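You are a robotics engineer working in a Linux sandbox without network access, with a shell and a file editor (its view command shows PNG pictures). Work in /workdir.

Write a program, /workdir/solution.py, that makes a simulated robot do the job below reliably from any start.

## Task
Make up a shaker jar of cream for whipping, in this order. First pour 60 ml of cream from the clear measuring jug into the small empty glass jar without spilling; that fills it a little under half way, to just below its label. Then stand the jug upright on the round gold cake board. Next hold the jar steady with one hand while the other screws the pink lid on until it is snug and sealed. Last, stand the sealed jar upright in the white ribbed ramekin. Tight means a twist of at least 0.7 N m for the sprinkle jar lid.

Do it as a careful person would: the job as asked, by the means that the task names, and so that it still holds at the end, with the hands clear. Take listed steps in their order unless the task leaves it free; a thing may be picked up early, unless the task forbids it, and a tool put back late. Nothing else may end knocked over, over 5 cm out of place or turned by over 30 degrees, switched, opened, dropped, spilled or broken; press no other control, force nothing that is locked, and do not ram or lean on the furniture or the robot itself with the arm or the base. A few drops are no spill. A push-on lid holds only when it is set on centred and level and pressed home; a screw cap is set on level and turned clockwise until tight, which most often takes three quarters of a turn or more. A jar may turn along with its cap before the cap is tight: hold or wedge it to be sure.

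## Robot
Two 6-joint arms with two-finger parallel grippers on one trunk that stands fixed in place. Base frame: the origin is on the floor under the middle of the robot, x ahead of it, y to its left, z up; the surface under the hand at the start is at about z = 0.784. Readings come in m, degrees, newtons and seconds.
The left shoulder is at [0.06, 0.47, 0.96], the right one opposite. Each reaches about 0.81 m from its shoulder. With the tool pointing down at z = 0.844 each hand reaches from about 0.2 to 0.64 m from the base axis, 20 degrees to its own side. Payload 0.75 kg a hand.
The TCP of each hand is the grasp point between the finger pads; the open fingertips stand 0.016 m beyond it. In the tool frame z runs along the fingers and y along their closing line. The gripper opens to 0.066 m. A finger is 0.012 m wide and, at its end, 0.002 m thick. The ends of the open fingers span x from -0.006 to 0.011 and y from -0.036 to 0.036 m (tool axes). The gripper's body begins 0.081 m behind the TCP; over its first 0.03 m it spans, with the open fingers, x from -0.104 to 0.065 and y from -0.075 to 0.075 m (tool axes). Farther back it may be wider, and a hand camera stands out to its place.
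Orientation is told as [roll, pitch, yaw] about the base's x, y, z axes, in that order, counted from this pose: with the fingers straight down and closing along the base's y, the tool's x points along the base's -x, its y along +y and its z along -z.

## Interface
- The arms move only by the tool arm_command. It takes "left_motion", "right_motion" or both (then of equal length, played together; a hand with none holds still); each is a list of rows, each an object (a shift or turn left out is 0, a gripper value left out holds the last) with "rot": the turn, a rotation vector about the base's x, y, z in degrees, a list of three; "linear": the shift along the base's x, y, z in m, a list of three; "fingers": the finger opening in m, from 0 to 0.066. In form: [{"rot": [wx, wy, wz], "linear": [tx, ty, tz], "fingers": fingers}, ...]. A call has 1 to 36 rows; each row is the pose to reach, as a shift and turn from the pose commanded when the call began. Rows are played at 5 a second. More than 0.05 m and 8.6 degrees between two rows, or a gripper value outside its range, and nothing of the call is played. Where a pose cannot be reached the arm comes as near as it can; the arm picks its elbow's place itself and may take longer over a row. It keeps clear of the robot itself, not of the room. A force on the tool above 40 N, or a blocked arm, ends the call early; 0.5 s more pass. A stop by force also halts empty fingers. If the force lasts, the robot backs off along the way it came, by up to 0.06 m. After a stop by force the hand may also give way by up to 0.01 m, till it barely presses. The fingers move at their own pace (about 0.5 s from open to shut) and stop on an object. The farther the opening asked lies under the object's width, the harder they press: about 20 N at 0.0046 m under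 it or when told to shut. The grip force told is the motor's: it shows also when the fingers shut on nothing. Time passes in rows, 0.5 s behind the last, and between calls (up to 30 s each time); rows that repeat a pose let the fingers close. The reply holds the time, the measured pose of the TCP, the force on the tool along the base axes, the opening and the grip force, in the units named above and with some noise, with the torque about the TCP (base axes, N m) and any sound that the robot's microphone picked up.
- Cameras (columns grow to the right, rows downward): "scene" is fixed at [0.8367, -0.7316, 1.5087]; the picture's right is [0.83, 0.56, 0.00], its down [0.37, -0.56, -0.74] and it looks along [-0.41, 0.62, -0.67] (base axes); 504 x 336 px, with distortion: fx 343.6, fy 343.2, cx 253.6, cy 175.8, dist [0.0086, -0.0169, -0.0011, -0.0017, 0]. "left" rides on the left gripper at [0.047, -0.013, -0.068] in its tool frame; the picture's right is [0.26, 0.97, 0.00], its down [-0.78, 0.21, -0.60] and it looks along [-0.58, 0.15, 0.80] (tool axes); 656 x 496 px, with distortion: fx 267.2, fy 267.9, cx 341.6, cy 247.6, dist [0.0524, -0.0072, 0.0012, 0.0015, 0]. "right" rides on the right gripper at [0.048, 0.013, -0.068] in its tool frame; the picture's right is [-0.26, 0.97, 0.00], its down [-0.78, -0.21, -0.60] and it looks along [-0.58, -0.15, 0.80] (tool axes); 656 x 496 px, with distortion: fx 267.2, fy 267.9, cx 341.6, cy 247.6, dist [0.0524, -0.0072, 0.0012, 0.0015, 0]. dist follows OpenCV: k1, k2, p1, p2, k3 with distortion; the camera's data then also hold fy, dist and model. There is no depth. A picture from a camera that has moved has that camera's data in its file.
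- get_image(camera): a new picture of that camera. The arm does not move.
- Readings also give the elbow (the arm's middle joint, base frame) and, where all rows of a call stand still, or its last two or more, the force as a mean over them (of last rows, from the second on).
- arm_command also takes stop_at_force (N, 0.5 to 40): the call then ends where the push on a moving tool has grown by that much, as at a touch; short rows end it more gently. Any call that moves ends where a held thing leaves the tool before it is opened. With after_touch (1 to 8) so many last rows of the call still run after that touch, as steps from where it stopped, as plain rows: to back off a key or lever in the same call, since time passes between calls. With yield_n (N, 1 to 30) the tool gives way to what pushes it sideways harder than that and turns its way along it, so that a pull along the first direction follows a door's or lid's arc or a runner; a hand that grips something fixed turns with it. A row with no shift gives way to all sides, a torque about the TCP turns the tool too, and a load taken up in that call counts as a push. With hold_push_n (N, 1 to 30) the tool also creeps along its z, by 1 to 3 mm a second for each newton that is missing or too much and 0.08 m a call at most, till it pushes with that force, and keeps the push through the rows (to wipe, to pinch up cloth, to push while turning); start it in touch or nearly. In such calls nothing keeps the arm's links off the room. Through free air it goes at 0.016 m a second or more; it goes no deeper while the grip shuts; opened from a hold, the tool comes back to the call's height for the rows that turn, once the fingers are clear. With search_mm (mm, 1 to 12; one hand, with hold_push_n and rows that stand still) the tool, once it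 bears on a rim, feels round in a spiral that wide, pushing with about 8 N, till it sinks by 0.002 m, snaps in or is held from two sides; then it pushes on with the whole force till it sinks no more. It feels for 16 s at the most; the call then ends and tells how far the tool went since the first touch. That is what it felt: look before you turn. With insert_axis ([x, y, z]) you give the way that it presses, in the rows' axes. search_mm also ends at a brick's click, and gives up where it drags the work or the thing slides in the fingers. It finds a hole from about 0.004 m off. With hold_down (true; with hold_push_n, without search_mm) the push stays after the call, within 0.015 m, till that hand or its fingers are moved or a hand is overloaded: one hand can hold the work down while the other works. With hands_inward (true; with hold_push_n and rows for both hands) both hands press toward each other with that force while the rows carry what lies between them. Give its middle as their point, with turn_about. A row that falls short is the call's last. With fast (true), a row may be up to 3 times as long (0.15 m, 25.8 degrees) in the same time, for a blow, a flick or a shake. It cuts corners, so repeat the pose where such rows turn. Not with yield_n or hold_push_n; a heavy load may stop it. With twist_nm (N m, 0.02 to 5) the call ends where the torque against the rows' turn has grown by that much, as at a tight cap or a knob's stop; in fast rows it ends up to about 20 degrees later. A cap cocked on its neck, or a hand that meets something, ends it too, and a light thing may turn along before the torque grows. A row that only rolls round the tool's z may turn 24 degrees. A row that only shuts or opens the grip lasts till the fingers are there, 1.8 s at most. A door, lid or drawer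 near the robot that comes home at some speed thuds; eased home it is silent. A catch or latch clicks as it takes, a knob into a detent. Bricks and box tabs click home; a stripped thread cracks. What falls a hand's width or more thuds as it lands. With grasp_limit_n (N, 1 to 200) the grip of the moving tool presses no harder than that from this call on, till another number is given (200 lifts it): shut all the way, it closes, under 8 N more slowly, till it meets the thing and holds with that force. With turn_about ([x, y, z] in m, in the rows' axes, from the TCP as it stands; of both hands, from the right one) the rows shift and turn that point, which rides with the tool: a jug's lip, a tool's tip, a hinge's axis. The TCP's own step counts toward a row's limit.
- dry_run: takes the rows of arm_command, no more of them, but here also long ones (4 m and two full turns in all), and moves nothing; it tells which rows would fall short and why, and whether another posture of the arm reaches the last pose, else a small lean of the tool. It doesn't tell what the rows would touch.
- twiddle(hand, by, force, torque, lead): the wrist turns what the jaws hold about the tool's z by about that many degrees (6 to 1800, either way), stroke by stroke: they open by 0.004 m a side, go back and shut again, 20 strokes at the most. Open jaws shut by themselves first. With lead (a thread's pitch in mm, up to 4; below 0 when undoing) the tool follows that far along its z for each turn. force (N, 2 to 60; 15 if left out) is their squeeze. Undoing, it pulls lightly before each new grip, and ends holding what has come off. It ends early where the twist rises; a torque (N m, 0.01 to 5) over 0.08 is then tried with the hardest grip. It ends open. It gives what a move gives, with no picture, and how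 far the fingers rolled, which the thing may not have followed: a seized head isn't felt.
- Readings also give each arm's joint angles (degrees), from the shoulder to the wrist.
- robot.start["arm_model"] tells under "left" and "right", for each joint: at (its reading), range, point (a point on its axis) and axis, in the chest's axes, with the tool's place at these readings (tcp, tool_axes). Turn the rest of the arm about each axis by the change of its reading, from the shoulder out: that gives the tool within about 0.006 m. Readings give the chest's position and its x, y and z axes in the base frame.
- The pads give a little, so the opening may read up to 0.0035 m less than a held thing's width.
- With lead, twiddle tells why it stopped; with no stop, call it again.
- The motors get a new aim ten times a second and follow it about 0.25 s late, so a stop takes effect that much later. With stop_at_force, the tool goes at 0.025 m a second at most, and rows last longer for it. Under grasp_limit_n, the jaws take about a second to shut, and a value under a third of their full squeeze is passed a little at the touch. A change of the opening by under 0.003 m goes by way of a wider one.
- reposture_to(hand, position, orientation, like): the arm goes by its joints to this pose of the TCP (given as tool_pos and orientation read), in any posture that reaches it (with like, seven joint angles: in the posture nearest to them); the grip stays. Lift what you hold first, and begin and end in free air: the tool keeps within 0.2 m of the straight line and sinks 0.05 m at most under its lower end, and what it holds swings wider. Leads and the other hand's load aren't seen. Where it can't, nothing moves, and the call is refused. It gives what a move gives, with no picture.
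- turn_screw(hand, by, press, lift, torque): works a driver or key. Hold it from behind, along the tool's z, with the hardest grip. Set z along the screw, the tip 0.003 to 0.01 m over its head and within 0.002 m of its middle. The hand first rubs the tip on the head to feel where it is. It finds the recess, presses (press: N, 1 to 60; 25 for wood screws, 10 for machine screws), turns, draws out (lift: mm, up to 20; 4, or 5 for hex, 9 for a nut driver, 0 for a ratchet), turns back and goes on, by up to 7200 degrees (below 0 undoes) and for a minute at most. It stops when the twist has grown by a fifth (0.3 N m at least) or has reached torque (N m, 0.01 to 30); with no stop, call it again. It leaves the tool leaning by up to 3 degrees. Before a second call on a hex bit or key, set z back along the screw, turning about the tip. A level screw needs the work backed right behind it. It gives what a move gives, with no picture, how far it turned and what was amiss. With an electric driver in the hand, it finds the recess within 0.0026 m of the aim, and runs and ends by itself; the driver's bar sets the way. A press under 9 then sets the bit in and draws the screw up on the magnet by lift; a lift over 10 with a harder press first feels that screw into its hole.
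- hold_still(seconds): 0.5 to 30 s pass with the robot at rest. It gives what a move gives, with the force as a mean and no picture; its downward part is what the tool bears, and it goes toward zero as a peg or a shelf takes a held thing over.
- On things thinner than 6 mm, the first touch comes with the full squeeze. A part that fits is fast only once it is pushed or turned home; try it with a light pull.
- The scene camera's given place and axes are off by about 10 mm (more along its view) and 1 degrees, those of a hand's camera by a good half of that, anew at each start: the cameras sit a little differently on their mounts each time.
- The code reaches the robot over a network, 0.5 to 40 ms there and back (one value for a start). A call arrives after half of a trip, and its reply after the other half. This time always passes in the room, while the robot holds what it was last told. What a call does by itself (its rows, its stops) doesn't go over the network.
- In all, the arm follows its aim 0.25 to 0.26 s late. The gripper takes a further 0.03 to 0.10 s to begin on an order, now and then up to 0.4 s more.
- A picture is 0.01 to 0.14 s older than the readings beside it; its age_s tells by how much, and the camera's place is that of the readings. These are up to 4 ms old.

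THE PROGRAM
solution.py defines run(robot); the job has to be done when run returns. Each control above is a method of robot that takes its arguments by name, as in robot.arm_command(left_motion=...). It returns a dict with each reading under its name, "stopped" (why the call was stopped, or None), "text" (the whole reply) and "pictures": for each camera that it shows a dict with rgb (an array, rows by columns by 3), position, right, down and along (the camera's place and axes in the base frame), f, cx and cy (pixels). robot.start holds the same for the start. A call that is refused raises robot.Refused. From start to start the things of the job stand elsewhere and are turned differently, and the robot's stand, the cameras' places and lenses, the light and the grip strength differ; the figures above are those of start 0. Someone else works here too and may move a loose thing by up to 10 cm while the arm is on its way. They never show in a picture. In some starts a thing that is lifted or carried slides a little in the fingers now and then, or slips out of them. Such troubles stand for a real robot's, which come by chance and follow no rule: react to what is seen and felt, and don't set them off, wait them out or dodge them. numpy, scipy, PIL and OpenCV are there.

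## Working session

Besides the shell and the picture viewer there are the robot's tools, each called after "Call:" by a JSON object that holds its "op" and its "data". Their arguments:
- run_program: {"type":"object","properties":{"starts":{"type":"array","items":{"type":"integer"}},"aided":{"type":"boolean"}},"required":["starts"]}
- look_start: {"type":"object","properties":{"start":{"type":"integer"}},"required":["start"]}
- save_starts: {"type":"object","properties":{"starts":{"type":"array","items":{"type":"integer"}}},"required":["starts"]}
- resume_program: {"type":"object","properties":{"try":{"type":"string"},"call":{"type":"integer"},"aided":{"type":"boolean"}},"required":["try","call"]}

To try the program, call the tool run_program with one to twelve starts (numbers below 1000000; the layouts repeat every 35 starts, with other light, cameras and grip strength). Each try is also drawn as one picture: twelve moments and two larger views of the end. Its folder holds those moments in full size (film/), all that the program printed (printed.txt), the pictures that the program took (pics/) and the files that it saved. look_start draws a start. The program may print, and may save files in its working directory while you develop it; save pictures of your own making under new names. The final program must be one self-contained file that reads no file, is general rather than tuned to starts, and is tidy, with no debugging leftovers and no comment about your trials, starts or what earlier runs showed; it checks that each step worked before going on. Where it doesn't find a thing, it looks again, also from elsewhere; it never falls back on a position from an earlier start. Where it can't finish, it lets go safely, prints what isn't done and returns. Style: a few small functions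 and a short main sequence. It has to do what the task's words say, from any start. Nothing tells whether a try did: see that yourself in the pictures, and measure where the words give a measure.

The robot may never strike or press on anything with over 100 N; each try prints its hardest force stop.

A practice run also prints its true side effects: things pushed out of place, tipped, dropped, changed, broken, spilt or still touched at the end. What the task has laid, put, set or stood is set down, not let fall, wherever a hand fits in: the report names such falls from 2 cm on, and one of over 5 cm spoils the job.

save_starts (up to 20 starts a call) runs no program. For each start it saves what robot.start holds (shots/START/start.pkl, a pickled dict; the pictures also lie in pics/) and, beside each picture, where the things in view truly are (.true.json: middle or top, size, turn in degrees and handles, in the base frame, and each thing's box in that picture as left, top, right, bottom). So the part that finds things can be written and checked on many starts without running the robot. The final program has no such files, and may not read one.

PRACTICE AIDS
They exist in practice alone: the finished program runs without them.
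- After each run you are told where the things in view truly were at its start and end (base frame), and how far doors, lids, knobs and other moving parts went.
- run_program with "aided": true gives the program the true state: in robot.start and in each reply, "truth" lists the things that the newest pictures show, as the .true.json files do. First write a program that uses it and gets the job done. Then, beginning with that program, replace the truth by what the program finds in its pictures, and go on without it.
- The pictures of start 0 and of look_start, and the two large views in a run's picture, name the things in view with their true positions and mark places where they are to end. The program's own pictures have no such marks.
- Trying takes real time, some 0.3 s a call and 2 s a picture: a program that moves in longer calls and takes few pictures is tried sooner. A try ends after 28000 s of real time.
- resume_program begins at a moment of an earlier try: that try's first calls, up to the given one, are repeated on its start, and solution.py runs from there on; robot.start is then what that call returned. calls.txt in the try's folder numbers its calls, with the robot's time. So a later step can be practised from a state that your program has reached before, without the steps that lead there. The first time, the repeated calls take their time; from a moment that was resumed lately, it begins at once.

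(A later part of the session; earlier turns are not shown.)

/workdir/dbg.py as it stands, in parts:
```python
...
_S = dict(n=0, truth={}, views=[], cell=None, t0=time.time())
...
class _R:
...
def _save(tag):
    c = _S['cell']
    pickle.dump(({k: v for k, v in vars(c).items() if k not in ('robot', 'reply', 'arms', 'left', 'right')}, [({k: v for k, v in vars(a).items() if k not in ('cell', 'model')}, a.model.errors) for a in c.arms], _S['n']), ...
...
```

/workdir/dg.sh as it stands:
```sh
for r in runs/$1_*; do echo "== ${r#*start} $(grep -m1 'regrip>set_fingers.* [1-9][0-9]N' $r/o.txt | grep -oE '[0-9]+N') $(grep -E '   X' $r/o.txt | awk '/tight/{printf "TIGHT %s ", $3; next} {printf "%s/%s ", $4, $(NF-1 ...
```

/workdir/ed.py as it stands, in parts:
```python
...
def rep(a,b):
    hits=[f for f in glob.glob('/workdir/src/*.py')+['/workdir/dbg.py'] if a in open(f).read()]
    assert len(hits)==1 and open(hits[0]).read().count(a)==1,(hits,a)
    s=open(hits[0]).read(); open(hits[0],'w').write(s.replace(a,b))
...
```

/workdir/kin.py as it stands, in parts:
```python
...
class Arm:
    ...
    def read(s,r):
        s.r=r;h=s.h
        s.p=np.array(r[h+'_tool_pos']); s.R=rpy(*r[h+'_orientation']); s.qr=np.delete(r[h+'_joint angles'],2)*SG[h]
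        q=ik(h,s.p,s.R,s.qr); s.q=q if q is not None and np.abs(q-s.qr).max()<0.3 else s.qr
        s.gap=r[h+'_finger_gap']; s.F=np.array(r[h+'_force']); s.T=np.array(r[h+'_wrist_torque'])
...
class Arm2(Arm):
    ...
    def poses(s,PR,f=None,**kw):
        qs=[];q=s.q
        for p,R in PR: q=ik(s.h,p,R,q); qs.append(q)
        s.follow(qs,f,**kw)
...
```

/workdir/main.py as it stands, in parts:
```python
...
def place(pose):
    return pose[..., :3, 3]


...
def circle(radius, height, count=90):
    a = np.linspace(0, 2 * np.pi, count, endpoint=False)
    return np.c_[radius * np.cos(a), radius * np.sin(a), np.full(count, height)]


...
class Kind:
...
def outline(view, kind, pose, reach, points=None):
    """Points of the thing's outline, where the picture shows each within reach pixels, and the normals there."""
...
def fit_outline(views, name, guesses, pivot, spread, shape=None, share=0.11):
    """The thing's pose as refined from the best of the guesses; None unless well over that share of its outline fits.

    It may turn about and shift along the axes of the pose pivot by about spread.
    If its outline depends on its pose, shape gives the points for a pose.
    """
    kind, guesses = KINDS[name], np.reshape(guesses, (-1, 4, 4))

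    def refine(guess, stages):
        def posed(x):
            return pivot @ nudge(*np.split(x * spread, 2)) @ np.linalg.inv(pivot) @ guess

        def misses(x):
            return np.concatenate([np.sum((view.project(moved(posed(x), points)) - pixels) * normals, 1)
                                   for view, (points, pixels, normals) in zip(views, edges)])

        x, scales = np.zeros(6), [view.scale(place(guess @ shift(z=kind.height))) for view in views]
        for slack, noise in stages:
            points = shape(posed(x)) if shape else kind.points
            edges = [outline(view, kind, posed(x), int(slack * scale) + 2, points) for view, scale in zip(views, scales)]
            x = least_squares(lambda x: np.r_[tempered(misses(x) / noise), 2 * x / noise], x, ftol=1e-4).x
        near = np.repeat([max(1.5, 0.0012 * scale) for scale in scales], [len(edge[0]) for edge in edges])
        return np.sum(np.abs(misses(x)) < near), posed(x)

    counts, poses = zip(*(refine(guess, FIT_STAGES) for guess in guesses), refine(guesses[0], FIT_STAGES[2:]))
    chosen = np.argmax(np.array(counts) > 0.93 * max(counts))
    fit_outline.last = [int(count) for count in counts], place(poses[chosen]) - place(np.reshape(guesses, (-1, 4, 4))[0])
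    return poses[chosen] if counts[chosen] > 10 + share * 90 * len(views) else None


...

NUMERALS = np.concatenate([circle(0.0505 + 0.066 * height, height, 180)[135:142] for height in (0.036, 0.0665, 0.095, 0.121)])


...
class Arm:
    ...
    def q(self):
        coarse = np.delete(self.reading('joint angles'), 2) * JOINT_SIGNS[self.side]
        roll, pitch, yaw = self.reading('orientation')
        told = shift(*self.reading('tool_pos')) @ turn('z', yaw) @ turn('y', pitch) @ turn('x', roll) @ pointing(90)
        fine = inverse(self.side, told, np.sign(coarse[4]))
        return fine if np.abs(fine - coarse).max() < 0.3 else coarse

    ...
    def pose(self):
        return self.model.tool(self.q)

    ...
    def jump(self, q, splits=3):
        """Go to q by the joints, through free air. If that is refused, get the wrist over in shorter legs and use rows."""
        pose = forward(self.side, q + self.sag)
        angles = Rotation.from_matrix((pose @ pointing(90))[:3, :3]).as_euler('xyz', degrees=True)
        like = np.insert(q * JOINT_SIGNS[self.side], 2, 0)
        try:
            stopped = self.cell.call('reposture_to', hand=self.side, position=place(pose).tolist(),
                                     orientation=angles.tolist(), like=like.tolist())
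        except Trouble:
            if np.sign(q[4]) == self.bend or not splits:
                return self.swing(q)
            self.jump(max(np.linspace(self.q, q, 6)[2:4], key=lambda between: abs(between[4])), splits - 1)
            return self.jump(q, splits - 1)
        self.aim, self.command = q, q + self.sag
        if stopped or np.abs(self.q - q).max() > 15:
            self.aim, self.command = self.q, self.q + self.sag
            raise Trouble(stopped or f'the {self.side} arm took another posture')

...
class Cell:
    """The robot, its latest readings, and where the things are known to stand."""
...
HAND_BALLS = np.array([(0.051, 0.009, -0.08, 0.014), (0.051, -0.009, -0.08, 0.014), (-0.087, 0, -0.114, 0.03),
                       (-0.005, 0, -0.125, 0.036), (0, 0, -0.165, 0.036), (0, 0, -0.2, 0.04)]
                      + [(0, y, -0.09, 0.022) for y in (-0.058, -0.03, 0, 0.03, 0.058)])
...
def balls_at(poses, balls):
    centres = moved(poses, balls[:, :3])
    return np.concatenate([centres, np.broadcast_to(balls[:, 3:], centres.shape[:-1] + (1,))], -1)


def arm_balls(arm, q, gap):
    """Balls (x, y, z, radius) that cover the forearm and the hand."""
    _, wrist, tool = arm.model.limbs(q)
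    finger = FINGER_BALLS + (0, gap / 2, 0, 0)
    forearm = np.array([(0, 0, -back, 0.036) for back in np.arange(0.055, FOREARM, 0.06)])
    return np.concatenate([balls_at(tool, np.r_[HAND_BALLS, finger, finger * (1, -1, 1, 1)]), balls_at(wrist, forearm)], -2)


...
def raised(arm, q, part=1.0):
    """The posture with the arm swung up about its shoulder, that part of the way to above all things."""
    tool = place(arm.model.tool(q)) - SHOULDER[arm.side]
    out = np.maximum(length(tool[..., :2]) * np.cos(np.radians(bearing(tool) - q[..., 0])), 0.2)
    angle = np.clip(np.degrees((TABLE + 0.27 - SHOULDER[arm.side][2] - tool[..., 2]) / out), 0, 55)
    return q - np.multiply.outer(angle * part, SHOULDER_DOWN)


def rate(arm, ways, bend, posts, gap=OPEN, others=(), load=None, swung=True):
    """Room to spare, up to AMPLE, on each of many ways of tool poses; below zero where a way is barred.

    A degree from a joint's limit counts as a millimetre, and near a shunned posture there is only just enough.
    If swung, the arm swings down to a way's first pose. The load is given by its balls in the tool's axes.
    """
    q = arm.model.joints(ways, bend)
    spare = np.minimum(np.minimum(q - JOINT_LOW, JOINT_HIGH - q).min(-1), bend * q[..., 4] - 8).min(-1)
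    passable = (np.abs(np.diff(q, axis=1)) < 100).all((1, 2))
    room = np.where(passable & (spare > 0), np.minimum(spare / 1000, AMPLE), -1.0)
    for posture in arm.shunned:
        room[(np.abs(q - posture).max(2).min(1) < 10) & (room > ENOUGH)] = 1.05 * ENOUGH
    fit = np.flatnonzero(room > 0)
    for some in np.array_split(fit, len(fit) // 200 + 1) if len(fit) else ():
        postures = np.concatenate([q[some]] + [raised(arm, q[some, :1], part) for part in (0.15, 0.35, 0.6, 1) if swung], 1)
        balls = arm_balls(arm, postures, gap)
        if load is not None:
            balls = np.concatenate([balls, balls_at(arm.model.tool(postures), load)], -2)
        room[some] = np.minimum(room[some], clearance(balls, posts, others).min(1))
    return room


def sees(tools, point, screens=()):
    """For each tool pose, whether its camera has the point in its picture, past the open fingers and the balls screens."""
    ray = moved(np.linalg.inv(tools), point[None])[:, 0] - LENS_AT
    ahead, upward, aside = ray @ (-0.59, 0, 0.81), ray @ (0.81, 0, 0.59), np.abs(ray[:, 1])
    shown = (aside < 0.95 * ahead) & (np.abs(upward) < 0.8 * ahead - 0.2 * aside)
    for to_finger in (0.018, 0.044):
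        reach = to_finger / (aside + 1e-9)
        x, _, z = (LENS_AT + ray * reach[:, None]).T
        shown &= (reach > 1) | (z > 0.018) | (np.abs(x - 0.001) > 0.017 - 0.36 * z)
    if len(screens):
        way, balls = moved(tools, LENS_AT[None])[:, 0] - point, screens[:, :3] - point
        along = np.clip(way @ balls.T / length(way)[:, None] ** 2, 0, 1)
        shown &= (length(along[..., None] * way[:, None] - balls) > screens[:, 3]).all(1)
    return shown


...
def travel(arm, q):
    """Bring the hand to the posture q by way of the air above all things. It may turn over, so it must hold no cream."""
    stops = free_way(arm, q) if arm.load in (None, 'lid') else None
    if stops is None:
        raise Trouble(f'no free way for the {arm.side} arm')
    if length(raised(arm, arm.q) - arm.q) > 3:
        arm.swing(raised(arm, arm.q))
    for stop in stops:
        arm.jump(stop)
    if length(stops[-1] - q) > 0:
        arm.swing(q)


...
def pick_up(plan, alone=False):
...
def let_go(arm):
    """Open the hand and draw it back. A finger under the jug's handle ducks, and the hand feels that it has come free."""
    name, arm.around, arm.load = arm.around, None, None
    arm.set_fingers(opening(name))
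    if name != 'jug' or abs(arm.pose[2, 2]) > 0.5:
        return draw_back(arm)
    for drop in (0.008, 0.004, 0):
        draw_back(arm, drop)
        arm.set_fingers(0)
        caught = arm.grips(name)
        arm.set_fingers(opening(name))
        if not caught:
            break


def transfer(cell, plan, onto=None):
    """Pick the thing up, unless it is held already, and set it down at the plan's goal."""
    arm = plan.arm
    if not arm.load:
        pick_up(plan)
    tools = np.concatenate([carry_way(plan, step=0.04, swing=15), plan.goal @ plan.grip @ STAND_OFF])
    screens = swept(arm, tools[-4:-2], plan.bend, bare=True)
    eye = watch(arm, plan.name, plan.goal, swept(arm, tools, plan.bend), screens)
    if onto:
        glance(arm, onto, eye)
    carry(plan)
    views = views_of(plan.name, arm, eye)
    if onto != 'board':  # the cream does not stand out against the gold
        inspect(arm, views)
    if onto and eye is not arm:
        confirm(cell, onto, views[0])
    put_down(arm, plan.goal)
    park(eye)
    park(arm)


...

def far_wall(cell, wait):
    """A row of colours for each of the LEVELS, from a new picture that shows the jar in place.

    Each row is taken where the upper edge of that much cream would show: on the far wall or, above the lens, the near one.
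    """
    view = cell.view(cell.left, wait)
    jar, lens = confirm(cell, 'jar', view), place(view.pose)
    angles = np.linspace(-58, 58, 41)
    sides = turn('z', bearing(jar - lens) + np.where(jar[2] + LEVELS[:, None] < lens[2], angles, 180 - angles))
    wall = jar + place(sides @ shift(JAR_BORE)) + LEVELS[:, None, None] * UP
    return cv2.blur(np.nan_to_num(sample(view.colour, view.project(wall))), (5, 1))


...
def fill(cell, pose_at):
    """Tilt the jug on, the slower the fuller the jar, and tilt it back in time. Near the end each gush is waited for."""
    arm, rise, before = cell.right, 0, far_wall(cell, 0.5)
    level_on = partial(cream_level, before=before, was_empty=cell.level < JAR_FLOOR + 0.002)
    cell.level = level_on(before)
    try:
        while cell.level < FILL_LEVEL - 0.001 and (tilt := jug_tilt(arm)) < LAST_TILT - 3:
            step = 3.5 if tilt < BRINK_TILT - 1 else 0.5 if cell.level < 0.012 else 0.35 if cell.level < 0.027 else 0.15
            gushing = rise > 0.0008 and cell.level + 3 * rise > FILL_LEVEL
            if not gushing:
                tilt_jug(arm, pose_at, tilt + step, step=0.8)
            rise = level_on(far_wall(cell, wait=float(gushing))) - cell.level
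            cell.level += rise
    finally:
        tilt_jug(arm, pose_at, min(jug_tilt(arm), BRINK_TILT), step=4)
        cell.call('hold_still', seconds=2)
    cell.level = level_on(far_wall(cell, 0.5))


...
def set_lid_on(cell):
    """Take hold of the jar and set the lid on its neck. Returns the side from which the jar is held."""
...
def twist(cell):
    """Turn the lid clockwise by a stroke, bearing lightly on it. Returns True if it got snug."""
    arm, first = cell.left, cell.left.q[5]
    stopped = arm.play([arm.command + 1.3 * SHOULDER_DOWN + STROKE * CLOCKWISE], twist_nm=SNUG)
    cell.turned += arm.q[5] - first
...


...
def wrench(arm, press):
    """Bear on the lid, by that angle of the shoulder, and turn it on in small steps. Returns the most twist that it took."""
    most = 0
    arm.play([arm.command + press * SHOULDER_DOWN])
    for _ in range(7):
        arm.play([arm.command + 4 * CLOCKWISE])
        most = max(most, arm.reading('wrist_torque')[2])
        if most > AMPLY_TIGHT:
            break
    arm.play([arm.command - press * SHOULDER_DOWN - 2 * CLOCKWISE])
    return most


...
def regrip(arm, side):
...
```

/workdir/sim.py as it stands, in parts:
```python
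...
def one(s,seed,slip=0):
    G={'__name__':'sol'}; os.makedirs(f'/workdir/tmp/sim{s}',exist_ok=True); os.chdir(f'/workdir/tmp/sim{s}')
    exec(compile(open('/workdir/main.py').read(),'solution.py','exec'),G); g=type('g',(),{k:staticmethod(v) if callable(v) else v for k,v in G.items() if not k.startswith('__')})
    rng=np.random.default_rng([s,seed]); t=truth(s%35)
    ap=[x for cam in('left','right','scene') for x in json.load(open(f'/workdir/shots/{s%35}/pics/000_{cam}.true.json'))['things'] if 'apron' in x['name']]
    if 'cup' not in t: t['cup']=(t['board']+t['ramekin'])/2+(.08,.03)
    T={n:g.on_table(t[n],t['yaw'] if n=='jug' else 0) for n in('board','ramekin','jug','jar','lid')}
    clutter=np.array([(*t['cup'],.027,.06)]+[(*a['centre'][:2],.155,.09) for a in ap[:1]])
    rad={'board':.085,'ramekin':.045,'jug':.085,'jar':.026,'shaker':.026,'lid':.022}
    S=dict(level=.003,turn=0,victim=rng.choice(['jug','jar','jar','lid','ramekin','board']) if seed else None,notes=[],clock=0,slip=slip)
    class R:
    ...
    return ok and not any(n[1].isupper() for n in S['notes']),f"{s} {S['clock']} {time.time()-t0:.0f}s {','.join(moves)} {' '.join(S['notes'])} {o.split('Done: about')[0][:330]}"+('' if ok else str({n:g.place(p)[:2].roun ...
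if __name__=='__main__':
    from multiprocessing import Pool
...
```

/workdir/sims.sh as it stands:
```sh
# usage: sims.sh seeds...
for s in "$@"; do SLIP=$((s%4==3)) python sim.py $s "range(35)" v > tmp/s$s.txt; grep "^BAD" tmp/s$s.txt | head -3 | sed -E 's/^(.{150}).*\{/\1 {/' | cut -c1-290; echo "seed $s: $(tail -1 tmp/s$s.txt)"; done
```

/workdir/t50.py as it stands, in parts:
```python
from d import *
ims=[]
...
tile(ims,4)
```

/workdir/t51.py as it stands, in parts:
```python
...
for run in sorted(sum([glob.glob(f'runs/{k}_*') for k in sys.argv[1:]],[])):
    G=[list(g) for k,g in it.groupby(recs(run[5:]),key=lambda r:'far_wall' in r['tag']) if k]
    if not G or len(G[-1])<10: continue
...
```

```bash
cd /workdir && cat > e1.py <<'E'
from ed import *
rep("""            edges = [outline(view, kind, posed(x), int(slack * scale) + 2, points) for view, scale in zip(views, scales)]
""","""            edges = [outline(view, kind, posed(x), int(slack * scale) + 2, points)
                     for view, scale in zip(views, scales)]
""")
rep("""    fit_outline.last = [int(count) for count in counts], place(poses[chosen]) - place(np.reshape(guesses, (-1, 4, 4))[0])
""","")
rep("""NUMERALS = np.concatenate([circle(0.0505 + 0.066 * height, height, 180)[135:142] for height in (0.036, 0.0665, 0.095, 0.121)])""",
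"""NUMERALS = np.concatenate([circle(0.0505 + 0.066 * height, height, 180)[135:142]
                           for height in (0.036, 0.0665, 0.095, 0.121)])""")
rep('''"""Go to q by the joints, through free air. If that is refused, get the wrist over in shorter legs and use rows."""''',
'''"""Go to q by the joints, through free air. If that is refused, bend the wrist over in legs, then use rows."""''')
rep("""    return np.concatenate([balls_at(tool, np.r_[HAND_BALLS, finger, finger * (1, -1, 1, 1)]), balls_at(wrist, forearm)], -2)
""","""    hand = np.r_[HAND_BALLS, finger, finger * (1, -1, 1, 1)]
    return np.concatenate([balls_at(tool, hand), balls_at(wrist, forearm)], -2)
""")
rep("""        postures = np.concatenate([q[some]] + [raised(arm, q[some, :1], part) for part in (0.15, 0.35, 0.6, 1) if swung], 1)
""","""        swing = [raised(arm, q[some, :1], part) for part in (0.15, 0.35, 0.6, 1) if swung]
        postures = np.concatenate([q[some], *swing], 1)
""")
rep('''"""For each tool pose, whether its camera has the point in its picture, past the open fingers and the balls screens."""''',
'''"""For each tool pose, whether its camera sees the point past the open fingers and past the balls in screens."""''')
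rep('''"""Bring the hand to the posture q by way of the air above all things. It may turn over, so it must hold no cream."""''',
'''"""Bring the hand to the posture q through the air above all things. It may turn over, so it must hold no cream."""''')
rep('''"""Open the hand and draw it back. A finger under the jug's handle ducks, and the hand feels that it has come free."""''',
'''"""Open the hand and draw it back. At the jug's handle it ducks under the bow, and feels that it has come free."""''')
rep("""    Each row is taken where the upper edge of that much cream would show: on the far wall or, above the lens, the near one.
""","""    Each row is taken where the top of that much cream would show: on the far wall or, above the lens, the near one.
""")
rep('''"""Tilt the jug on, the slower the fuller the jar, and tilt it back in time. Near the end each gush is waited for."""''',
'''"""Tilt the jug on, the slower the fuller the jar, and back in time. Near the end, let each gush run out first."""''')
rep('''"""Bear on the lid, by that angle of the shoulder, and turn it on in small steps. Returns the most twist that it took."""''',
'''"""Bear on the lid, by that angle of the shoulder, and turn it on in small steps. Returns the greatest twist."""''')
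rep("""    if not arm.load:
        pick_up(plan)
    travel(eye, high)""","""    if not arm.load:
        pick_up(plan)
    travel(eye, high)""")
rep("""    If its outline depends on its pose, shape gives the points for a pose.
""","""    If its outline depends on its pose, shape gives the points for a pose.
    The first guess is also tried with a narrow search alone, which the edges of its neighbours cannot lead astray.
""")
E
python e1.py; sed -i 's/far_wall/jar_wall/g' src/i_pour.py; sed -i "s/'far_wall' in/'r_wall' in/" t50.py t51.py
cat > build.py <<'E'
import glob,sys
src=''.join(open(f).read() for f in sorted(glob.glob('/workdir/src/*.py'))).rstrip()+'\n'
mark="    return poses[chosen] if"; assert src.count(mark)==1
dev=src.replace(mark,"    fit_outline.last = [int(count) for count in counts], place(poses[chosen]) - place(guesses[0])\n"+mark)
open('/workdir/main.py','w').write(dev)
if __name__=='__main__':
    open('/workdir/solution.py','w').write((dev if sys.argv[1:] else src)+''.join('\n\n'+open(f).read() for f in sys.argv[1:]))
E
python build.py; awk 'length>120{print FILENAME":"FNR": "$0}' solution.py; python -m pyflakes solution.py 2>&1 | head; python - <<'E'
import re
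s=open('/workdir/solution.py').read()
names=set(re.findall(r'def (\w+)',s))|set(re.findall(r'\b[A-Z][A-Z_]{2,}\b',s))
print([n for n in names if len(re.findall(r'\b'+n+r'\b',s))<2])
E
bash sims.sh 0 3; SLIP=1 bash sims.sh 5
```

```text
python3.13: No module named pyflakes
['CC_STAT_AREA', 'BORDER_CONSTANT', 'INTER_LINEAR']
seed 0: 35 of 35
seed 3: 35 of 35
seed 5: 35 of 35
```

Call:
{"op": "run_program", "data": {"starts": [100,103,106,109,112,115,118,121,124,127,130,133]}}

```text
start 100: the program ran to its end; ended at 542 s after 423 calls; force stops 0; side effects: none; picture: runs/036_start100/film.png
truly, at the start (base frame, m): measuring jug middle [0.327, -0.157, 0.856], turned -150.0 degrees; sprinkle jar middle [0.369, 0.047, 0.83], turned -3.0 degrees; cake board middle [0.636, -0.152, 0.785], turned -47.0 degrees; ramekin middle [0.511, 0.102, 0.807], turned 151.0 degrees; sprinkle jar lid middle [0.45, 0.198, 0.791], turned -90.0 degrees; bundled apron middle [0.418, 0.402, 0.844], turned -82.0 degrees; bundled apron middle [0.42, 0.415, 0.806], turned -90.0 degrees
truly, at the end (base frame, m): measuring jug middle [0.623, -0.147, 0.859], turned 164.0 degrees; sprinkle jar middle [0.512, 0.103, 0.838], turned 18.0 degrees; cake board middle [0.636, -0.152, 0.785], turned -47.0 degrees; ramekin middle [0.511, 0.102, 0.807], turned 151.0 degrees; bundled apron middle [0.418, 0.402, 0.844], turned -82.0 degrees; bundled apron middle [0.42, 0.415, 0.806], turned -90.0 degrees
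Done: about 59 ml of cream, sealed with 1.07 N m.

start 103: the program ran to its end; ended at 637 s after 487 calls; force stops 0; side effects: none; picture: runs/036_start103/film.png
truly, at the start (base frame, m): measuring jug middle [0.421, -0.215, 0.856], turned -122.0 degrees; sprinkle jar middle [0.237, -0.105, 0.83], turned 139.0 degrees; cake board middle [0.653, -0.256, 0.785], turned 53.0 degrees; ramekin middle [0.491, 0.104, 0.807], turned -71.0 degrees; sprinkle jar lid middle [0.4, 0.038, 0.791], turned -90.0 degrees
truly, at the end (base frame, m): measuring jug middle [0.646, -0.27, 0.859], turned -119.0 degrees; sprinkle jar middle [0.49, 0.109, 0.838], turned 106.0 degrees; cake board middle [0.653, -0.256, 0.785], turned 53.0 degrees; ramekin middle [0.491, 0.104, 0.807], turned -71.0 degrees; bundled apron middle [0.368, 0.452, 0.844], turned -82.0 degrees; bundled apron middle [0.37, 0.465, 0.806], turned -90.0 degrees
Done: about 58 ml of cream, sealed with 0.89 N m.

start 106: the program ran to its end; ended at 762 s after 564 calls; force stops 0; side effects: none; picture: runs/036_start106/film.png
truly, at the start (base frame, m): measuring jug middle [0.346, -0.243, 0.856], turned 63.0 degrees; sprinkle jar middle [0.332, 0.043, 0.83], turned -95.0 degrees; cake board middle [0.631, -0.194, 0.785], turned -19.0 degrees; ramekin middle [0.553, 0.003, 0.807], turned -67.0 degrees; sprinkle jar lid middle [0.4, 0.056, 0.791], turned -90.0 degrees; bundled apron middle [0.368, 0.402, 0.844], turned -82.0 degrees
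truly, at the end (base frame, m): measuring jug middle [0.63, -0.211, 0.859], turned -60.0 degrees; sprinkle jar middle [0.557, 0.002, 0.838], turned -104.0 degrees; cake board middle [0.631, -0.194, 0.785], turned -19.0 degrees; ramekin middle [0.553, 0.003, 0.807], turned -67.0 degrees; bundled apron middle [0.368, 0.402, 0.844], turned -82.0 degrees; bundled apron middle [0.37, 0.415, 0.806], turned -90.0 degrees
Done: about 59 ml of cream, sealed with 0.88 N m.

start 109: the program ran to its end; ended at 696 s after 508 calls; force stops 0; side effects: none; picture: runs/036_start109/film.png
truly, at the start (base frame, m): measuring jug middle [0.287, -0.356, 0.856], turned -173.0 degrees; sprinkle jar middle [0.323, -0.03, 0.83], turned -5.0 degrees; cake board middle [0.523, -0.31, 0.785], turned -153.0 degrees; ramekin middle [0.426, 0.001, 0.807], turned -115.0 degrees; bundled apron middle [0.368, 0.352, 0.844], turned -82.0 degrees; bundled apron middle [0.37, 0.365, 0.806], turned -90.0 degrees; sprinkle jar lid middle [0.324, 0.05, 0.791], turned -90.0 degrees
truly, at the end (base frame, m): measuring jug middle [0.526, -0.323, 0.859], turned -75.0 degrees; sprinkle jar middle [0.427, 0.0, 0.838], turned -4.0 degrees; cake board middle [0.523, -0.31, 0.785], turned -153.0 degrees; ramekin middle [0.426, 0.001, 0.807], turned -115.0 degrees; bundled apron middle [0.368, 0.352, 0.844], turned -82.0 degrees; bundled apron middle [0.37, 0.365, 0.806], turned -90.0 degrees
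Done: about 59 ml of cream, sealed with 0.87 N m.

start 112: the program ran to its end; ended at 991 s after 773 calls; force stops 0; side effects: none; picture: runs/036_start112/film.png
truly, at the start (base frame, m): measuring jug middle [0.28, -0.205, 0.856], turned -76.0 degrees; sprinkle jar middle [0.281, 0.018, 0.83], turned -131.0 degrees; cake board middle [0.554, -0.195, 0.785], turned 114.0 degrees; ramekin middle [0.383, 0.005, 0.807], turned -96.0 degrees; sprinkle jar lid middle [0.285, 0.1, 0.791], turned -90.0 degrees; bundled apron middle [0.368, 0.402, 0.844], turned -82.0 degrees; candle cup middle [0.565, 0.0, 0.806], turned -90.0 degrees; bundled apron middle [0.37, 0.415, 0.806], turned -90.0 degrees
truly, at the end (base frame, m): measuring jug middle [0.549, -0.211, 0.859], turned -105.0 degrees; sprinkle jar middle [0.383, 0.005, 0.838], turned 165.0 degrees; cake board middle [0.554, -0.195, 0.785], turned 114.0 degrees; ramekin middle [0.383, 0.005, 0.807], turned -96.0 degrees; bundled apron middle [0.368, 0.402, 0.844], turned -82.0 degrees; bundled apron middle [0.37, 0.415, 0.806], turned -90.0 degrees
Looking again: the lid does not get tight.
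Done: about 59 ml of cream, sealed with 0.83 N m.

start 115: the program ran to its end; ended at 866 s after 661 calls; force stops 0; side effects: none; picture: runs/036_start115/film.png
truly, at the start (base frame, m): measuring jug middle [0.295, -0.352, 0.856], turned 80.0 degrees; sprinkle jar middle [0.421, -0.123, 0.83], turned 82.0 degrees; cake board middle [0.679, -0.28, 0.785], turned -23.0 degrees; ramekin middle [0.517, -0.051, 0.807], turned -94.0 degrees; bundled apron middle [0.368, 0.352, 0.844], turned -82.0 degrees; bundled apron middle [0.37, 0.365, 0.806], turned -90.0 degrees; sprinkle jar lid middle [0.4, -0.011, 0.791], turned -90.0 degrees
truly, at the end (base frame, m): measuring jug middle [0.681, -0.294, 0.859], turned -75.0 degrees; sprinkle jar middle [0.516, -0.05, 0.838], turned 12.0 degrees; cake board middle [0.679, -0.28, 0.785], turned -23.0 degrees; ramekin middle [0.517, -0.051, 0.807], turned -94.0 degrees; bundled apron middle [0.368, 0.352, 0.844], turned -82.0 degrees; bundled apron middle [0.37, 0.365, 0.806], turned -90.0 degrees
Done: about 59 ml of cream, sealed with 0.80 N m.

start 118: the program ran to its end; ended at 747 s after 575 calls; force stops 0; side effects: none; picture: runs/036_start118/film.png
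truly, at the start (base frame, m): measuring jug middle [0.31, -0.177, 0.856], turned 46.0 degrees; sprinkle jar middle [0.267, 0.002, 0.83], turned 146.0 degrees; cake board middle [0.595, -0.225, 0.785], turned 17.0 degrees; ramekin middle [0.607, 0.156, 0.807], turned -47.0 degrees; sprinkle jar lid middle [0.4, 0.115, 0.791], turned -90.0 degrees; bundled apron middle [0.368, 0.452, 0.844], turned -82.0 degrees; bundled apron middle [0.37, 0.465, 0.806], turned -90.0 degrees
truly, at the end (base frame, m): measuring jug middle [0.598, -0.234, 0.859], turned -61.0 degrees; sprinkle jar middle [0.606, 0.156, 0.838], turned -172.0 degrees; cake board middle [0.595, -0.225, 0.785], turned 17.0 degrees; ramekin middle [0.607, 0.156, 0.807], turned -47.0 degrees; bundled apron middle [0.368, 0.452, 0.844], turned -82.0 degrees; bundled apron middle [0.37, 0.465, 0.806], turned -90.0 degrees
Looking again: the jar is not where it was.
Done: about 59 ml of cream, sealed with 1.16 N m.

start 121: the program ran to its end; ended at 625 s after 482 calls; force stops 0; side effects: none; picture: runs/036_start121/film.png
truly, at the start (base frame, m): measuring jug middle [0.395, -0.252, 0.856], turned -144.0 degrees; sprinkle jar middle [0.424, -0.007, 0.83], turned -62.0 degrees; cake board middle [0.647, -0.226, 0.785], turned 84.0 degrees; ramekin middle [0.61, 0.111, 0.807], turned -103.0 degrees; sprinkle jar lid middle [0.4, 0.105, 0.791], turned -90.0 degrees; bundled apron middle [0.368, 0.452, 0.844], turned -82.0 degrees
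truly, at the end (base frame, m): measuring jug middle [0.639, -0.235, 0.859], turned -120.0 degrees; sprinkle jar middle [0.613, 0.109, 0.838], turned -31.0 degrees; cake board middle [0.647, -0.226, 0.785], turned 84.0 degrees; ramekin middle [0.61, 0.111, 0.807], turned -103.0 degrees; bundled apron middle [0.368, 0.452, 0.844], turned -82.0 degrees; bundled apron middle [0.37, 0.465, 0.806], turned -90.0 degrees
Done: about 58 ml of cream, sealed with 0.89 N m.

start 124: the program ran to its end; ended at 632 s after 481 calls; force stops 0; side effects: none; picture: runs/036_start124/film.png
truly, at the start (base frame, m): measuring jug middle [0.374, -0.25, 0.856], turned 158.0 degrees; sprinkle jar middle [0.294, 0.056, 0.83], turned 1.0 degrees; cake board middle [0.612, -0.205, 0.785], turned -67.0 degrees; ramekin middle [0.428, 0.065, 0.807], turned -173.0 degrees; sprinkle jar lid middle [0.449, 0.15, 0.791], turned -90.0 degrees; bundled apron middle [0.368, 0.452, 0.844], turned -82.0 degrees
truly, at the end (base frame, m): measuring jug middle [0.613, -0.22, 0.859], turned -91.0 degrees; sprinkle jar middle [0.487, 0.024, 0.838], turned -31.0 degrees; cake board middle [0.612, -0.205, 0.785], turned -67.0 degrees; ramekin middle [0.489, 0.021, 0.807], turned -179.0 degrees; bundled apron middle [0.368, 0.452, 0.844], turned -82.0 degrees; bundled apron middle [0.37, 0.465, 0.806], turned -90.0 degrees
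Done: about 59 ml of cream, sealed with 1.04 N m.

start 127: the program ran to its end; ended at 646 s after 488 calls; force stops 0; side effects: none; picture: runs/036_start127/film.png
truly, at the start (base frame, m): measuring jug middle [0.296, -0.251, 0.856], turned 5.0 degrees; sprinkle jar middle [0.282, -0.059, 0.83], turned -164.0 degrees; cake board middle [0.582, -0.248, 0.785], turned -64.0 degrees; ramekin middle [0.488, -0.021, 0.807], turned -128.0 degrees; sprinkle jar lid middle [0.32, 0.05, 0.791], turned -90.0 degrees; bundled apron middle [0.368, 0.352, 0.844], turned -82.0 degrees; candle cup middle [0.6, -0.05, 0.806], turned -90.0 degrees; bundled apron middle [0.37, 0.365, 0.806], turned -90.0 degrees
truly, at the end (base frame, m): measuring jug middle [0.592, -0.256, 0.859], turned -47.0 degrees; sprinkle jar middle [0.485, -0.025, 0.838], turned -113.0 degrees; cake board middle [0.582, -0.248, 0.785], turned -64.0 degrees; ramekin middle [0.488, -0.021, 0.807], turned -128.0 degrees; bundled apron middle [0.368, 0.352, 0.844], turned -82.0 degrees; bundled apron middle [0.37, 0.365, 0.806], turned -90.0 degrees
Looking again: stopped in row 6 (left hand): the held thing left the tool; the commanded pose is now the measured one.
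Done: about 58 ml of cream, sealed with 0.87 N m.

start 130: the program ran to its end; ended at 791 s after 585 calls; force stops 0; side effects: none; picture: runs/036_start130/film.png
truly, at the start (base frame, m): measuring jug middle [0.277, -0.135, 0.856], turned -67.0 degrees; sprinkle jar middle [0.34, 0.16, 0.83], turned 0.0 degrees; cake board middle [0.603, -0.21, 0.785], turned -53.0 degrees; ramekin middle [0.553, 0.098, 0.807], turned 44.0 degrees; bundled apron middle [0.368, 0.402, 0.844], turned -82.0 degrees; sprinkle jar lid middle [0.4, 0.168, 0.791], turned -90.0 degrees; bundled apron middle [0.37, 0.415, 0.806], turned -90.0 degrees
truly, at the end (base frame, m): measuring jug middle [0.603, -0.221, 0.859], turned -125.0 degrees; sprinkle jar middle [0.554, 0.103, 0.838], turned 52.0 degrees; cake board middle [0.603, -0.21, 0.785], turned -53.0 degrees; ramekin middle [0.553, 0.098, 0.807], turned 44.0 degrees; bundled apron middle [0.368, 0.402, 0.844], turned -82.0 degrees; bundled apron middle [0.37, 0.415, 0.806], turned -90.0 degrees
Done: about 59 ml of cream, sealed with 0.91 N m.

start 133: the program ran to its end; ended at 626 s after 481 calls; force stops 0; side effects: none; picture: runs/036_start133/film.png
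truly, at the start (base frame, m): measuring jug middle [0.276, -0.286, 0.856], turned -20.0 degrees; sprinkle jar middle [0.52, -0.098, 0.83], turned 119.0 degrees; cake board middle [0.671, -0.303, 0.785], turned 157.0 degrees; ramekin middle [0.543, 0.031, 0.807], turned 129.0 degrees; sprinkle jar lid middle [0.4, 0.029, 0.791], turned -90.0 degrees
truly, at the end (base frame, m): measuring jug middle [0.672, -0.317, 0.859], turned -74.0 degrees; sprinkle jar middle [0.542, 0.028, 0.838], turned -166.0 degrees; cake board middle [0.671, -0.303, 0.785], turned 157.0 degrees; ramekin middle [0.543, 0.031, 0.807], turned 129.0 degrees; bundled apron middle [0.368, 0.452, 0.844], turned -82.0 degrees; bundled apron middle [0.37, 0.465, 0.806], turned -90.0 degrees
Done: about 59 ml of cream, sealed with 0.91 N m.
```

View /workdir/runs/036_start127/film.png

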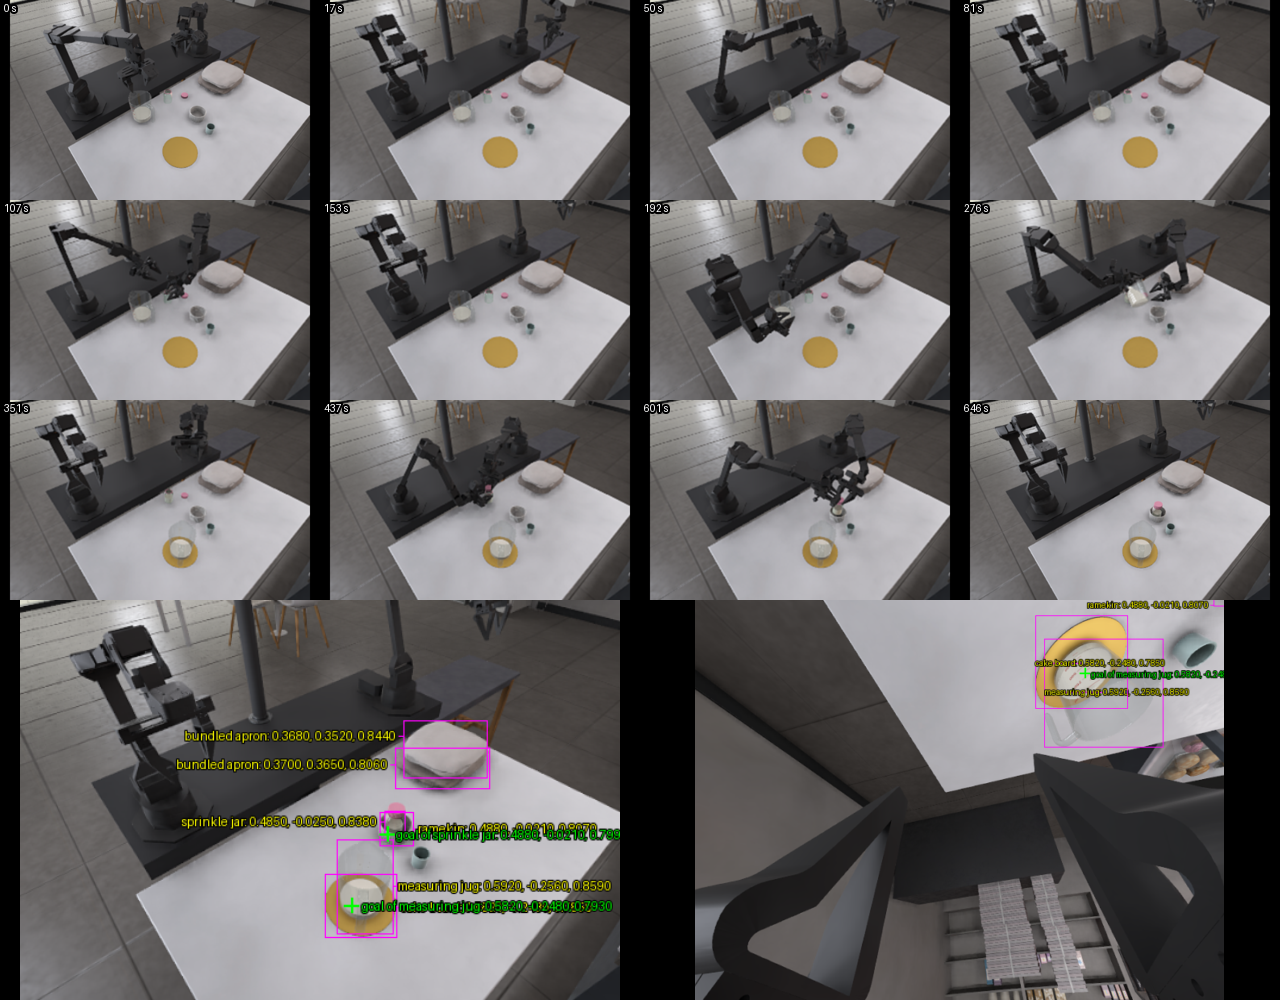

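```bash
cd /workdir; cp solution.py tmp/solution_036.py; ls runs/036_start127; ls runs/036_start127/film; ls runs/036_start127/pics | wc -l; cat runs/036_start127/pics/$(ls runs/036_start127/pics | grep json | tail -1); tail -5 runs/036_start127/calls.txt
```

```text
calls.txt
film
film.png
pics
printed.txt
solution.py
00_0s.png
01_17s.png
02_50s.png
03_81s.png
04_107s.png
05_153s.png
06_192s.png
07_276s.png
08_351s.png
09_437s.png
10_601s.png
11_646s.png
268
{"position": [0.5045, -0.2488, 1.228], "right": [0.9823, 0.1545, -0.1059], "down": [0.149, -0.9871, -0.0587], "along": [-0.1136, 0.0419, -0.9926], "f": 267.2, "cx": 341.6, "cy": 247.6, "fy": 267.9, "dist": [0.0524, -0.0072, 0.0012, 0.0015, 0], "model": "radial", "age_s": 0.049}481 640.3 s get_image
482 642.6 s reposture_to
483 643.6 s hold_still
484 643.7 s get_image
485 645.7 s reposture_to
```

```bash
cd /workdir && python build.py dbg.py; cat tg.sh
```

```text
grep -E "tighten|twist" $1/o.txt | grep -v -E "glide|settle|renew" | awk '/regrip/{ if ($0 !~ / 0N/) {match($0,/gap [0-9.]+ [0-9]+N/); printf "\n  [%s] ", substr($0,RSTART+4,RLENGTH-4)}; next} /twist/{match($0,/tz [-0-9.]+/); printf "T%s ", substr($0,RSTART+3,RLENGTH-3); next} {match($0,/tz [-0-9.]+/); t=substr($0,RSTART+3,RLENGTH-3); j=""; l=""; if (match($0,/ jar\([^)]*\)/)) {split(substr($0,RSTART,RLENGTH-1),a," "); j=substr(a[2],2) a[3]}; if (match($0,/ lid\([^)]*\)/)) {split(substr($0,RSTART,RLENGTH-1),a," "); l=substr(a[2],2)}; printf "%d/%s/%s ", t*100,j,l}'; echo
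```

Call:
{"op": "run_program", "data": {"starts": [112,115,127], "aided": true}}

```text
start 112: the program ran to its end; ended at 848 s after 628 calls; force stops 0; side effects: none; picture: runs/037_start112/film.png
truly, at the start (base frame, m): measuring jug middle [0.28, -0.205, 0.856], turned -76.0 degrees; sprinkle jar middle [0.281, 0.018, 0.83], turned -131.0 degrees; cake board middle [0.554, -0.195, 0.785], turned 114.0 degrees; ramekin middle [0.383, 0.005, 0.807], turned -96.0 degrees; sprinkle jar lid middle [0.285, 0.1, 0.791], turned -90.0 degrees; bundled apron middle [0.368, 0.402, 0.844], turned -82.0 degrees; candle cup middle [0.565, 0.0, 0.806], turned -90.0 degrees; bundled apron middle [0.37, 0.415, 0.806], turned -90.0 degrees
truly, at the end (base frame, m): measuring jug middle [0.557, -0.208, 0.859], turned -59.0 degrees; sprinkle jar middle [0.382, 0.005, 0.838], turned -147.0 degrees; cake board middle [0.554, -0.195, 0.785], turned 114.0 degrees; ramekin middle [0.383, 0.005, 0.807], turned -96.0 degrees; bundled apron middle [0.368, 0.402, 0.844], turned -82.0 degrees; bundled apron middle [0.37, 0.415, 0.806], turned -90.0 degrees
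Looking again: the jar is not where it was.
Looking again: the jar is not where it was.
Done: about 59 ml of cream, sealed with 0.87 N m.

start 115: the program ran to its end; ended at 1193 s after 922 calls; force stops 0; side effects: none; picture: runs/037_start115/film.png
truly, at the start (base frame, m): measuring jug middle [0.295, -0.352, 0.856], turned 80.0 degrees; sprinkle jar middle [0.421, -0.123, 0.83], turned 82.0 degrees; cake board middle [0.679, -0.28, 0.785], turned -23.0 degrees; ramekin middle [0.517, -0.051, 0.807], turned -94.0 degrees; bundled apron middle [0.368, 0.352, 0.844], turned -82.0 degrees; bundled apron middle [0.37, 0.365, 0.806], turned -90.0 degrees; sprinkle jar lid middle [0.4, -0.011, 0.791], turned -90.0 degrees
truly, at the end (base frame, m): measuring jug middle [0.681, -0.293, 0.859], turned -74.0 degrees; sprinkle jar middle [0.515, -0.049, 0.838], turned -74.0 degrees; cake board middle [0.679, -0.28, 0.785], turned -23.0 degrees; ramekin middle [0.517, -0.051, 0.807], turned -94.0 degrees; bundled apron middle [0.368, 0.352, 0.844], turned -82.0 degrees; bundled apron middle [0.37, 0.365, 0.806], turned -90.0 degrees
Looking again: the jar is not where it was.
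Looking again: the lid does not get tight.
Done: about 59 ml of cream, sealed with 0.79 N m.

start 127: the program ran to its end; ended at 651 s after 495 calls; force stops 0; side effects: none; picture: runs/037_start127/film.png
truly, at the start (base frame, m): measuring jug middle [0.296, -0.251, 0.856], turned 5.0 degrees; sprinkle jar middle [0.282, -0.059, 0.83], turned -164.0 degrees; cake board middle [0.582, -0.248, 0.785], turned -64.0 degrees; ramekin middle [0.488, -0.021, 0.807], turned -128.0 degrees; sprinkle jar lid middle [0.32, 0.05, 0.791], turned -90.0 degrees; bundled apron middle [0.368, 0.352, 0.844], turned -82.0 degrees; candle cup middle [0.6, -0.05, 0.806], turned -90.0 degrees; bundled apron middle [0.37, 0.365, 0.806], turned -90.0 degrees
truly, at the end (base frame, m): measuring jug middle [0.593, -0.252, 0.859], turned -64.0 degrees; sprinkle jar middle [0.487, -0.024, 0.838], turned -147.0 degrees; cake board middle [0.582, -0.248, 0.785], turned -64.0 degrees; ramekin middle [0.488, -0.021, 0.807], turned -128.0 degrees; bundled apron middle [0.368, 0.352, 0.844], turned -82.0 degrees; bundled apron middle [0.37, 0.365, 0.806], turned -90.0 degrees
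Done: about 61 ml of cream, sealed with 0.87 N m.
```

```bash
cd /workdir && bash dg.sh 037 | cut -c1-260; for s in 112 115 127; do bash tg.sh runs/037_start$s; done; grep -B3 "^TROUBLE the jar" runs/037_start11[25]/o.txt | cut -c1-220
```

```text
== 112 25N 0/0 80/0 160/0 239/0 273/0 286/0 TIGHT 0.87 286/0  LEV 35.5 35.8 36.8 36.8  n27
      1 the jar is not where it was @ pour_cream>come_down>glance>confirm
      1 the jar is not where it was @ pour_cream>confirm
== 115 24N 0/3 80/1 160/1 239/1 259/1 270/0 270/1 270/0 TIGHT 0.76 270/0 270/0 270/0 270/0 270/0 270/0 TIGHT 0.79 270/0  LEV 35.3 36.0 36.5 37.0  n28
      1 the jar is not where it was @ pour_cream>arrange>make_room>transfer>pick_up>grasp>come_down>glance>confirm
      1 the lid does not get tight @ screw_lid
== 127 33N 0/2 79/1 159/1 238/1 258/0 TIGHT 0.87 270/0  LEV 34.8 36.0 37.3 37.8  n28
T0.03 T0.07 T0.08 T-0.41 
  [42.6 25N] -3// 54//3 55//1 65//-1 67//-4 66//-7 71/-156t0/-9 69/-157t0/-11 23// 
  [42.6 25N] -5//-11 57/-158t0/-11 64//-12 78/-160t0/-14 87/-162t0/-16 37/-162t0/-16 
T0.15 T0.07 T0.06 T-0.41 
  [42.4 24N] 1/86t1/44 62/85t0/43 71//39 72/84t0/36 67/83t0/32 72/82t0/28 55/77t0/24 52/73t0/20 11// 
  [42.6 24N] 1//20 56/72t0/19 69/68t0/15 76/64t0/11 54/60t0/7 60/56t0/3 74/54t0/0 75/53t0/0 23//0 
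  [42.9 24N] -3/53t0/0 66/52t0/-1 42/52t0/ 33// 38// 44// 62// 74// 35/52t0/-1 
  [42.8 24N] 2/51t0/-2 56/50t0/-3 73/47t1/-6 59/43t0/-10 61/39t0/-14 66//-15 35// 16//-14 -9/39t0/-14 T-0.30 
  [42.8 24N] 2// 54/36t0/-17 63/34t0/-19 65// 71/32t0/-21 64/28t0/-25 49/24t0/-29 70/21t0/-33 33/20t0/ 
  [42.0 24N] 0/20t0/-33 46/18t0/-35 60/15t0/-38 57/11t0/-42 72/8t0/-46 79/6t0/-48 79/4t0/-49 56/-1t0/-54 24/-1t1/-54 
  [42.8 25N] 5/-1t0/ 68/-2t0/-55 73/-3t0/-56 45/-4t0/-57 28/-3t0/-57 37// 48// 57/-4t0/-57 18/-3t0/-56 
  [42.6 24N] -1/-3t0/-56 68/-5t0/-58 35/-10t0/-63 66/-13t0/-66 65/-17t0/-70 62/-21t0/-74 77/-24t0/-77 61/-29t0/-82 26/-29t0/-82 
T0.05 T0.10 T0.12 T-0.42 
  [42.6 33N] 8//58 56/-167t0/56 57/-168t0/53 61/-170t0/49 72/-172t0/45 72//41 74/-174t0/37 87/-177t0/34 52/-178t0/ 
runs/037_start112/o.txt-175 229.6 l pour_cream>come_down>swing rows 5 p [297.6  72.9 105.6] q6 -36 gap 66.1 0N tz 0.03  jar(278,-72,46 y-130 t0)  
runs/037_start112/o.txt-176 None l pour_cream>come_down>glance>view    
runs/037_start112/o.txt-   FIT jar [20, 9] [ 2.5 -0.7  4.5] ~jar(278.4,18.9,51.0 y-0.0 t0.0)
runs/037_start112/o.txt:TROUBLE the jar is not where it was @ pour_cream>come_down>glance>confirm
--
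runs/037_start112/o.txt-201 273.1 l pour_cream>travel>swing rows 5 p [358.6 -18.7 240.6] q6 -96 gap 66.1 0N tz -0.11  jug(323,-104,184 y-70 t1)  
runs/037_start112/o.txt-203 None l pour_cream>view    
runs/037_start112/o.txt-   FIT jar [15, 13] [ 2.6  3.1 -1.8] NONE
runs/037_start112/o.txt:TROUBLE the jar is not where it was @ pour_cream>confirm
--
runs/037_start115/o.txt-205 266.8 r pour_cream>arrange>make_room>transfer>pick_up>grasp>come_down>swing rows 5 p [ 443.3 -184.5  125.8] q6 -126 gap 65.8 0N tz -0.03  jar(357,-149,46 y79 t0)  
runs/037_start115/o.txt-206 None l pour_cream>arrange>make_room>transfer>pick_up>grasp>come_down>glance>view    
runs/037_start115/o.txt-   FIT jar [0, 0] [-0.  0.  0.] NONE
runs/037_start115/o.txt:TROUBLE the jar is not where it was @ pour_cream>arrange>make_room>transfer>pick_up>grasp>come_down>glance>confirm
```

```bash
cd /workdir && ls runs/037_start115/*screw*; cat > exp.py <<'E'
def run(robot):
    cell = Cell(_R(robot))
    side = cell.side = set_lid_on(cell)
    for _ in range(3):
        regrip(cell.left, side); twist(cell)
    cell.view(cell.left)
    _save('mid'); print(_S['n'])
E
ls /workdir/runs/037_start115/state_*screw_lid.pkl | head -1 > tmp/resume.txt; cat tmp/resume.txt; python build.py dbg.py exp.py
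```

```text
runs/037_start115/state_446_screw_lid.pkl
runs/037_start115/state_636_screw_lid.pkl
/workdir/runs/037_start115/state_446_screw_lid.pkl
```

Call:
{"op": "resume_program", "data": {"try": "037_start115", "call": 446, "aided": true}}

```text
start 115: the program ran to its end; ended at 710 s after 83 calls; force stops 0; side effects: bead jar is still touched; bead jar/cap is still touched; picture: runs/038_start115/film.png
truly, at the start (base frame, m): measuring jug middle [0.295, -0.352, 0.856], turned 80.0 degrees; sprinkle jar middle [0.421, -0.123, 0.83], turned 82.0 degrees; cake board middle [0.679, -0.28, 0.785], turned -23.0 degrees; ramekin middle [0.517, -0.051, 0.807], turned -94.0 degrees; bundled apron middle [0.368, 0.352, 0.844], turned -82.0 degrees; bundled apron middle [0.37, 0.365, 0.806], turned -90.0 degrees; sprinkle jar lid middle [0.4, -0.011, 0.791], turned -90.0 degrees
truly, at the end (base frame, m): measuring jug middle [0.681, -0.293, 0.859], turned -74.0 degrees; sprinkle jar middle [0.299, -0.011, 0.83], turned 75.0 degrees; cake board middle [0.679, -0.28, 0.785], turned -23.0 degrees; ramekin middle [0.517, -0.051, 0.807], turned -94.0 degrees; sprinkle jar lid middle [0.295, -0.012, 0.879], turned -83.0 degrees; bundled apron middle [0.368, 0.352, 0.844], turned -82.0 degrees; bundled apron middle [0.37, 0.365, 0.806], turned -90.0 degrees; candle cup middle [0.68, -0.111, 0.806], turned -90.0 degrees
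529
```

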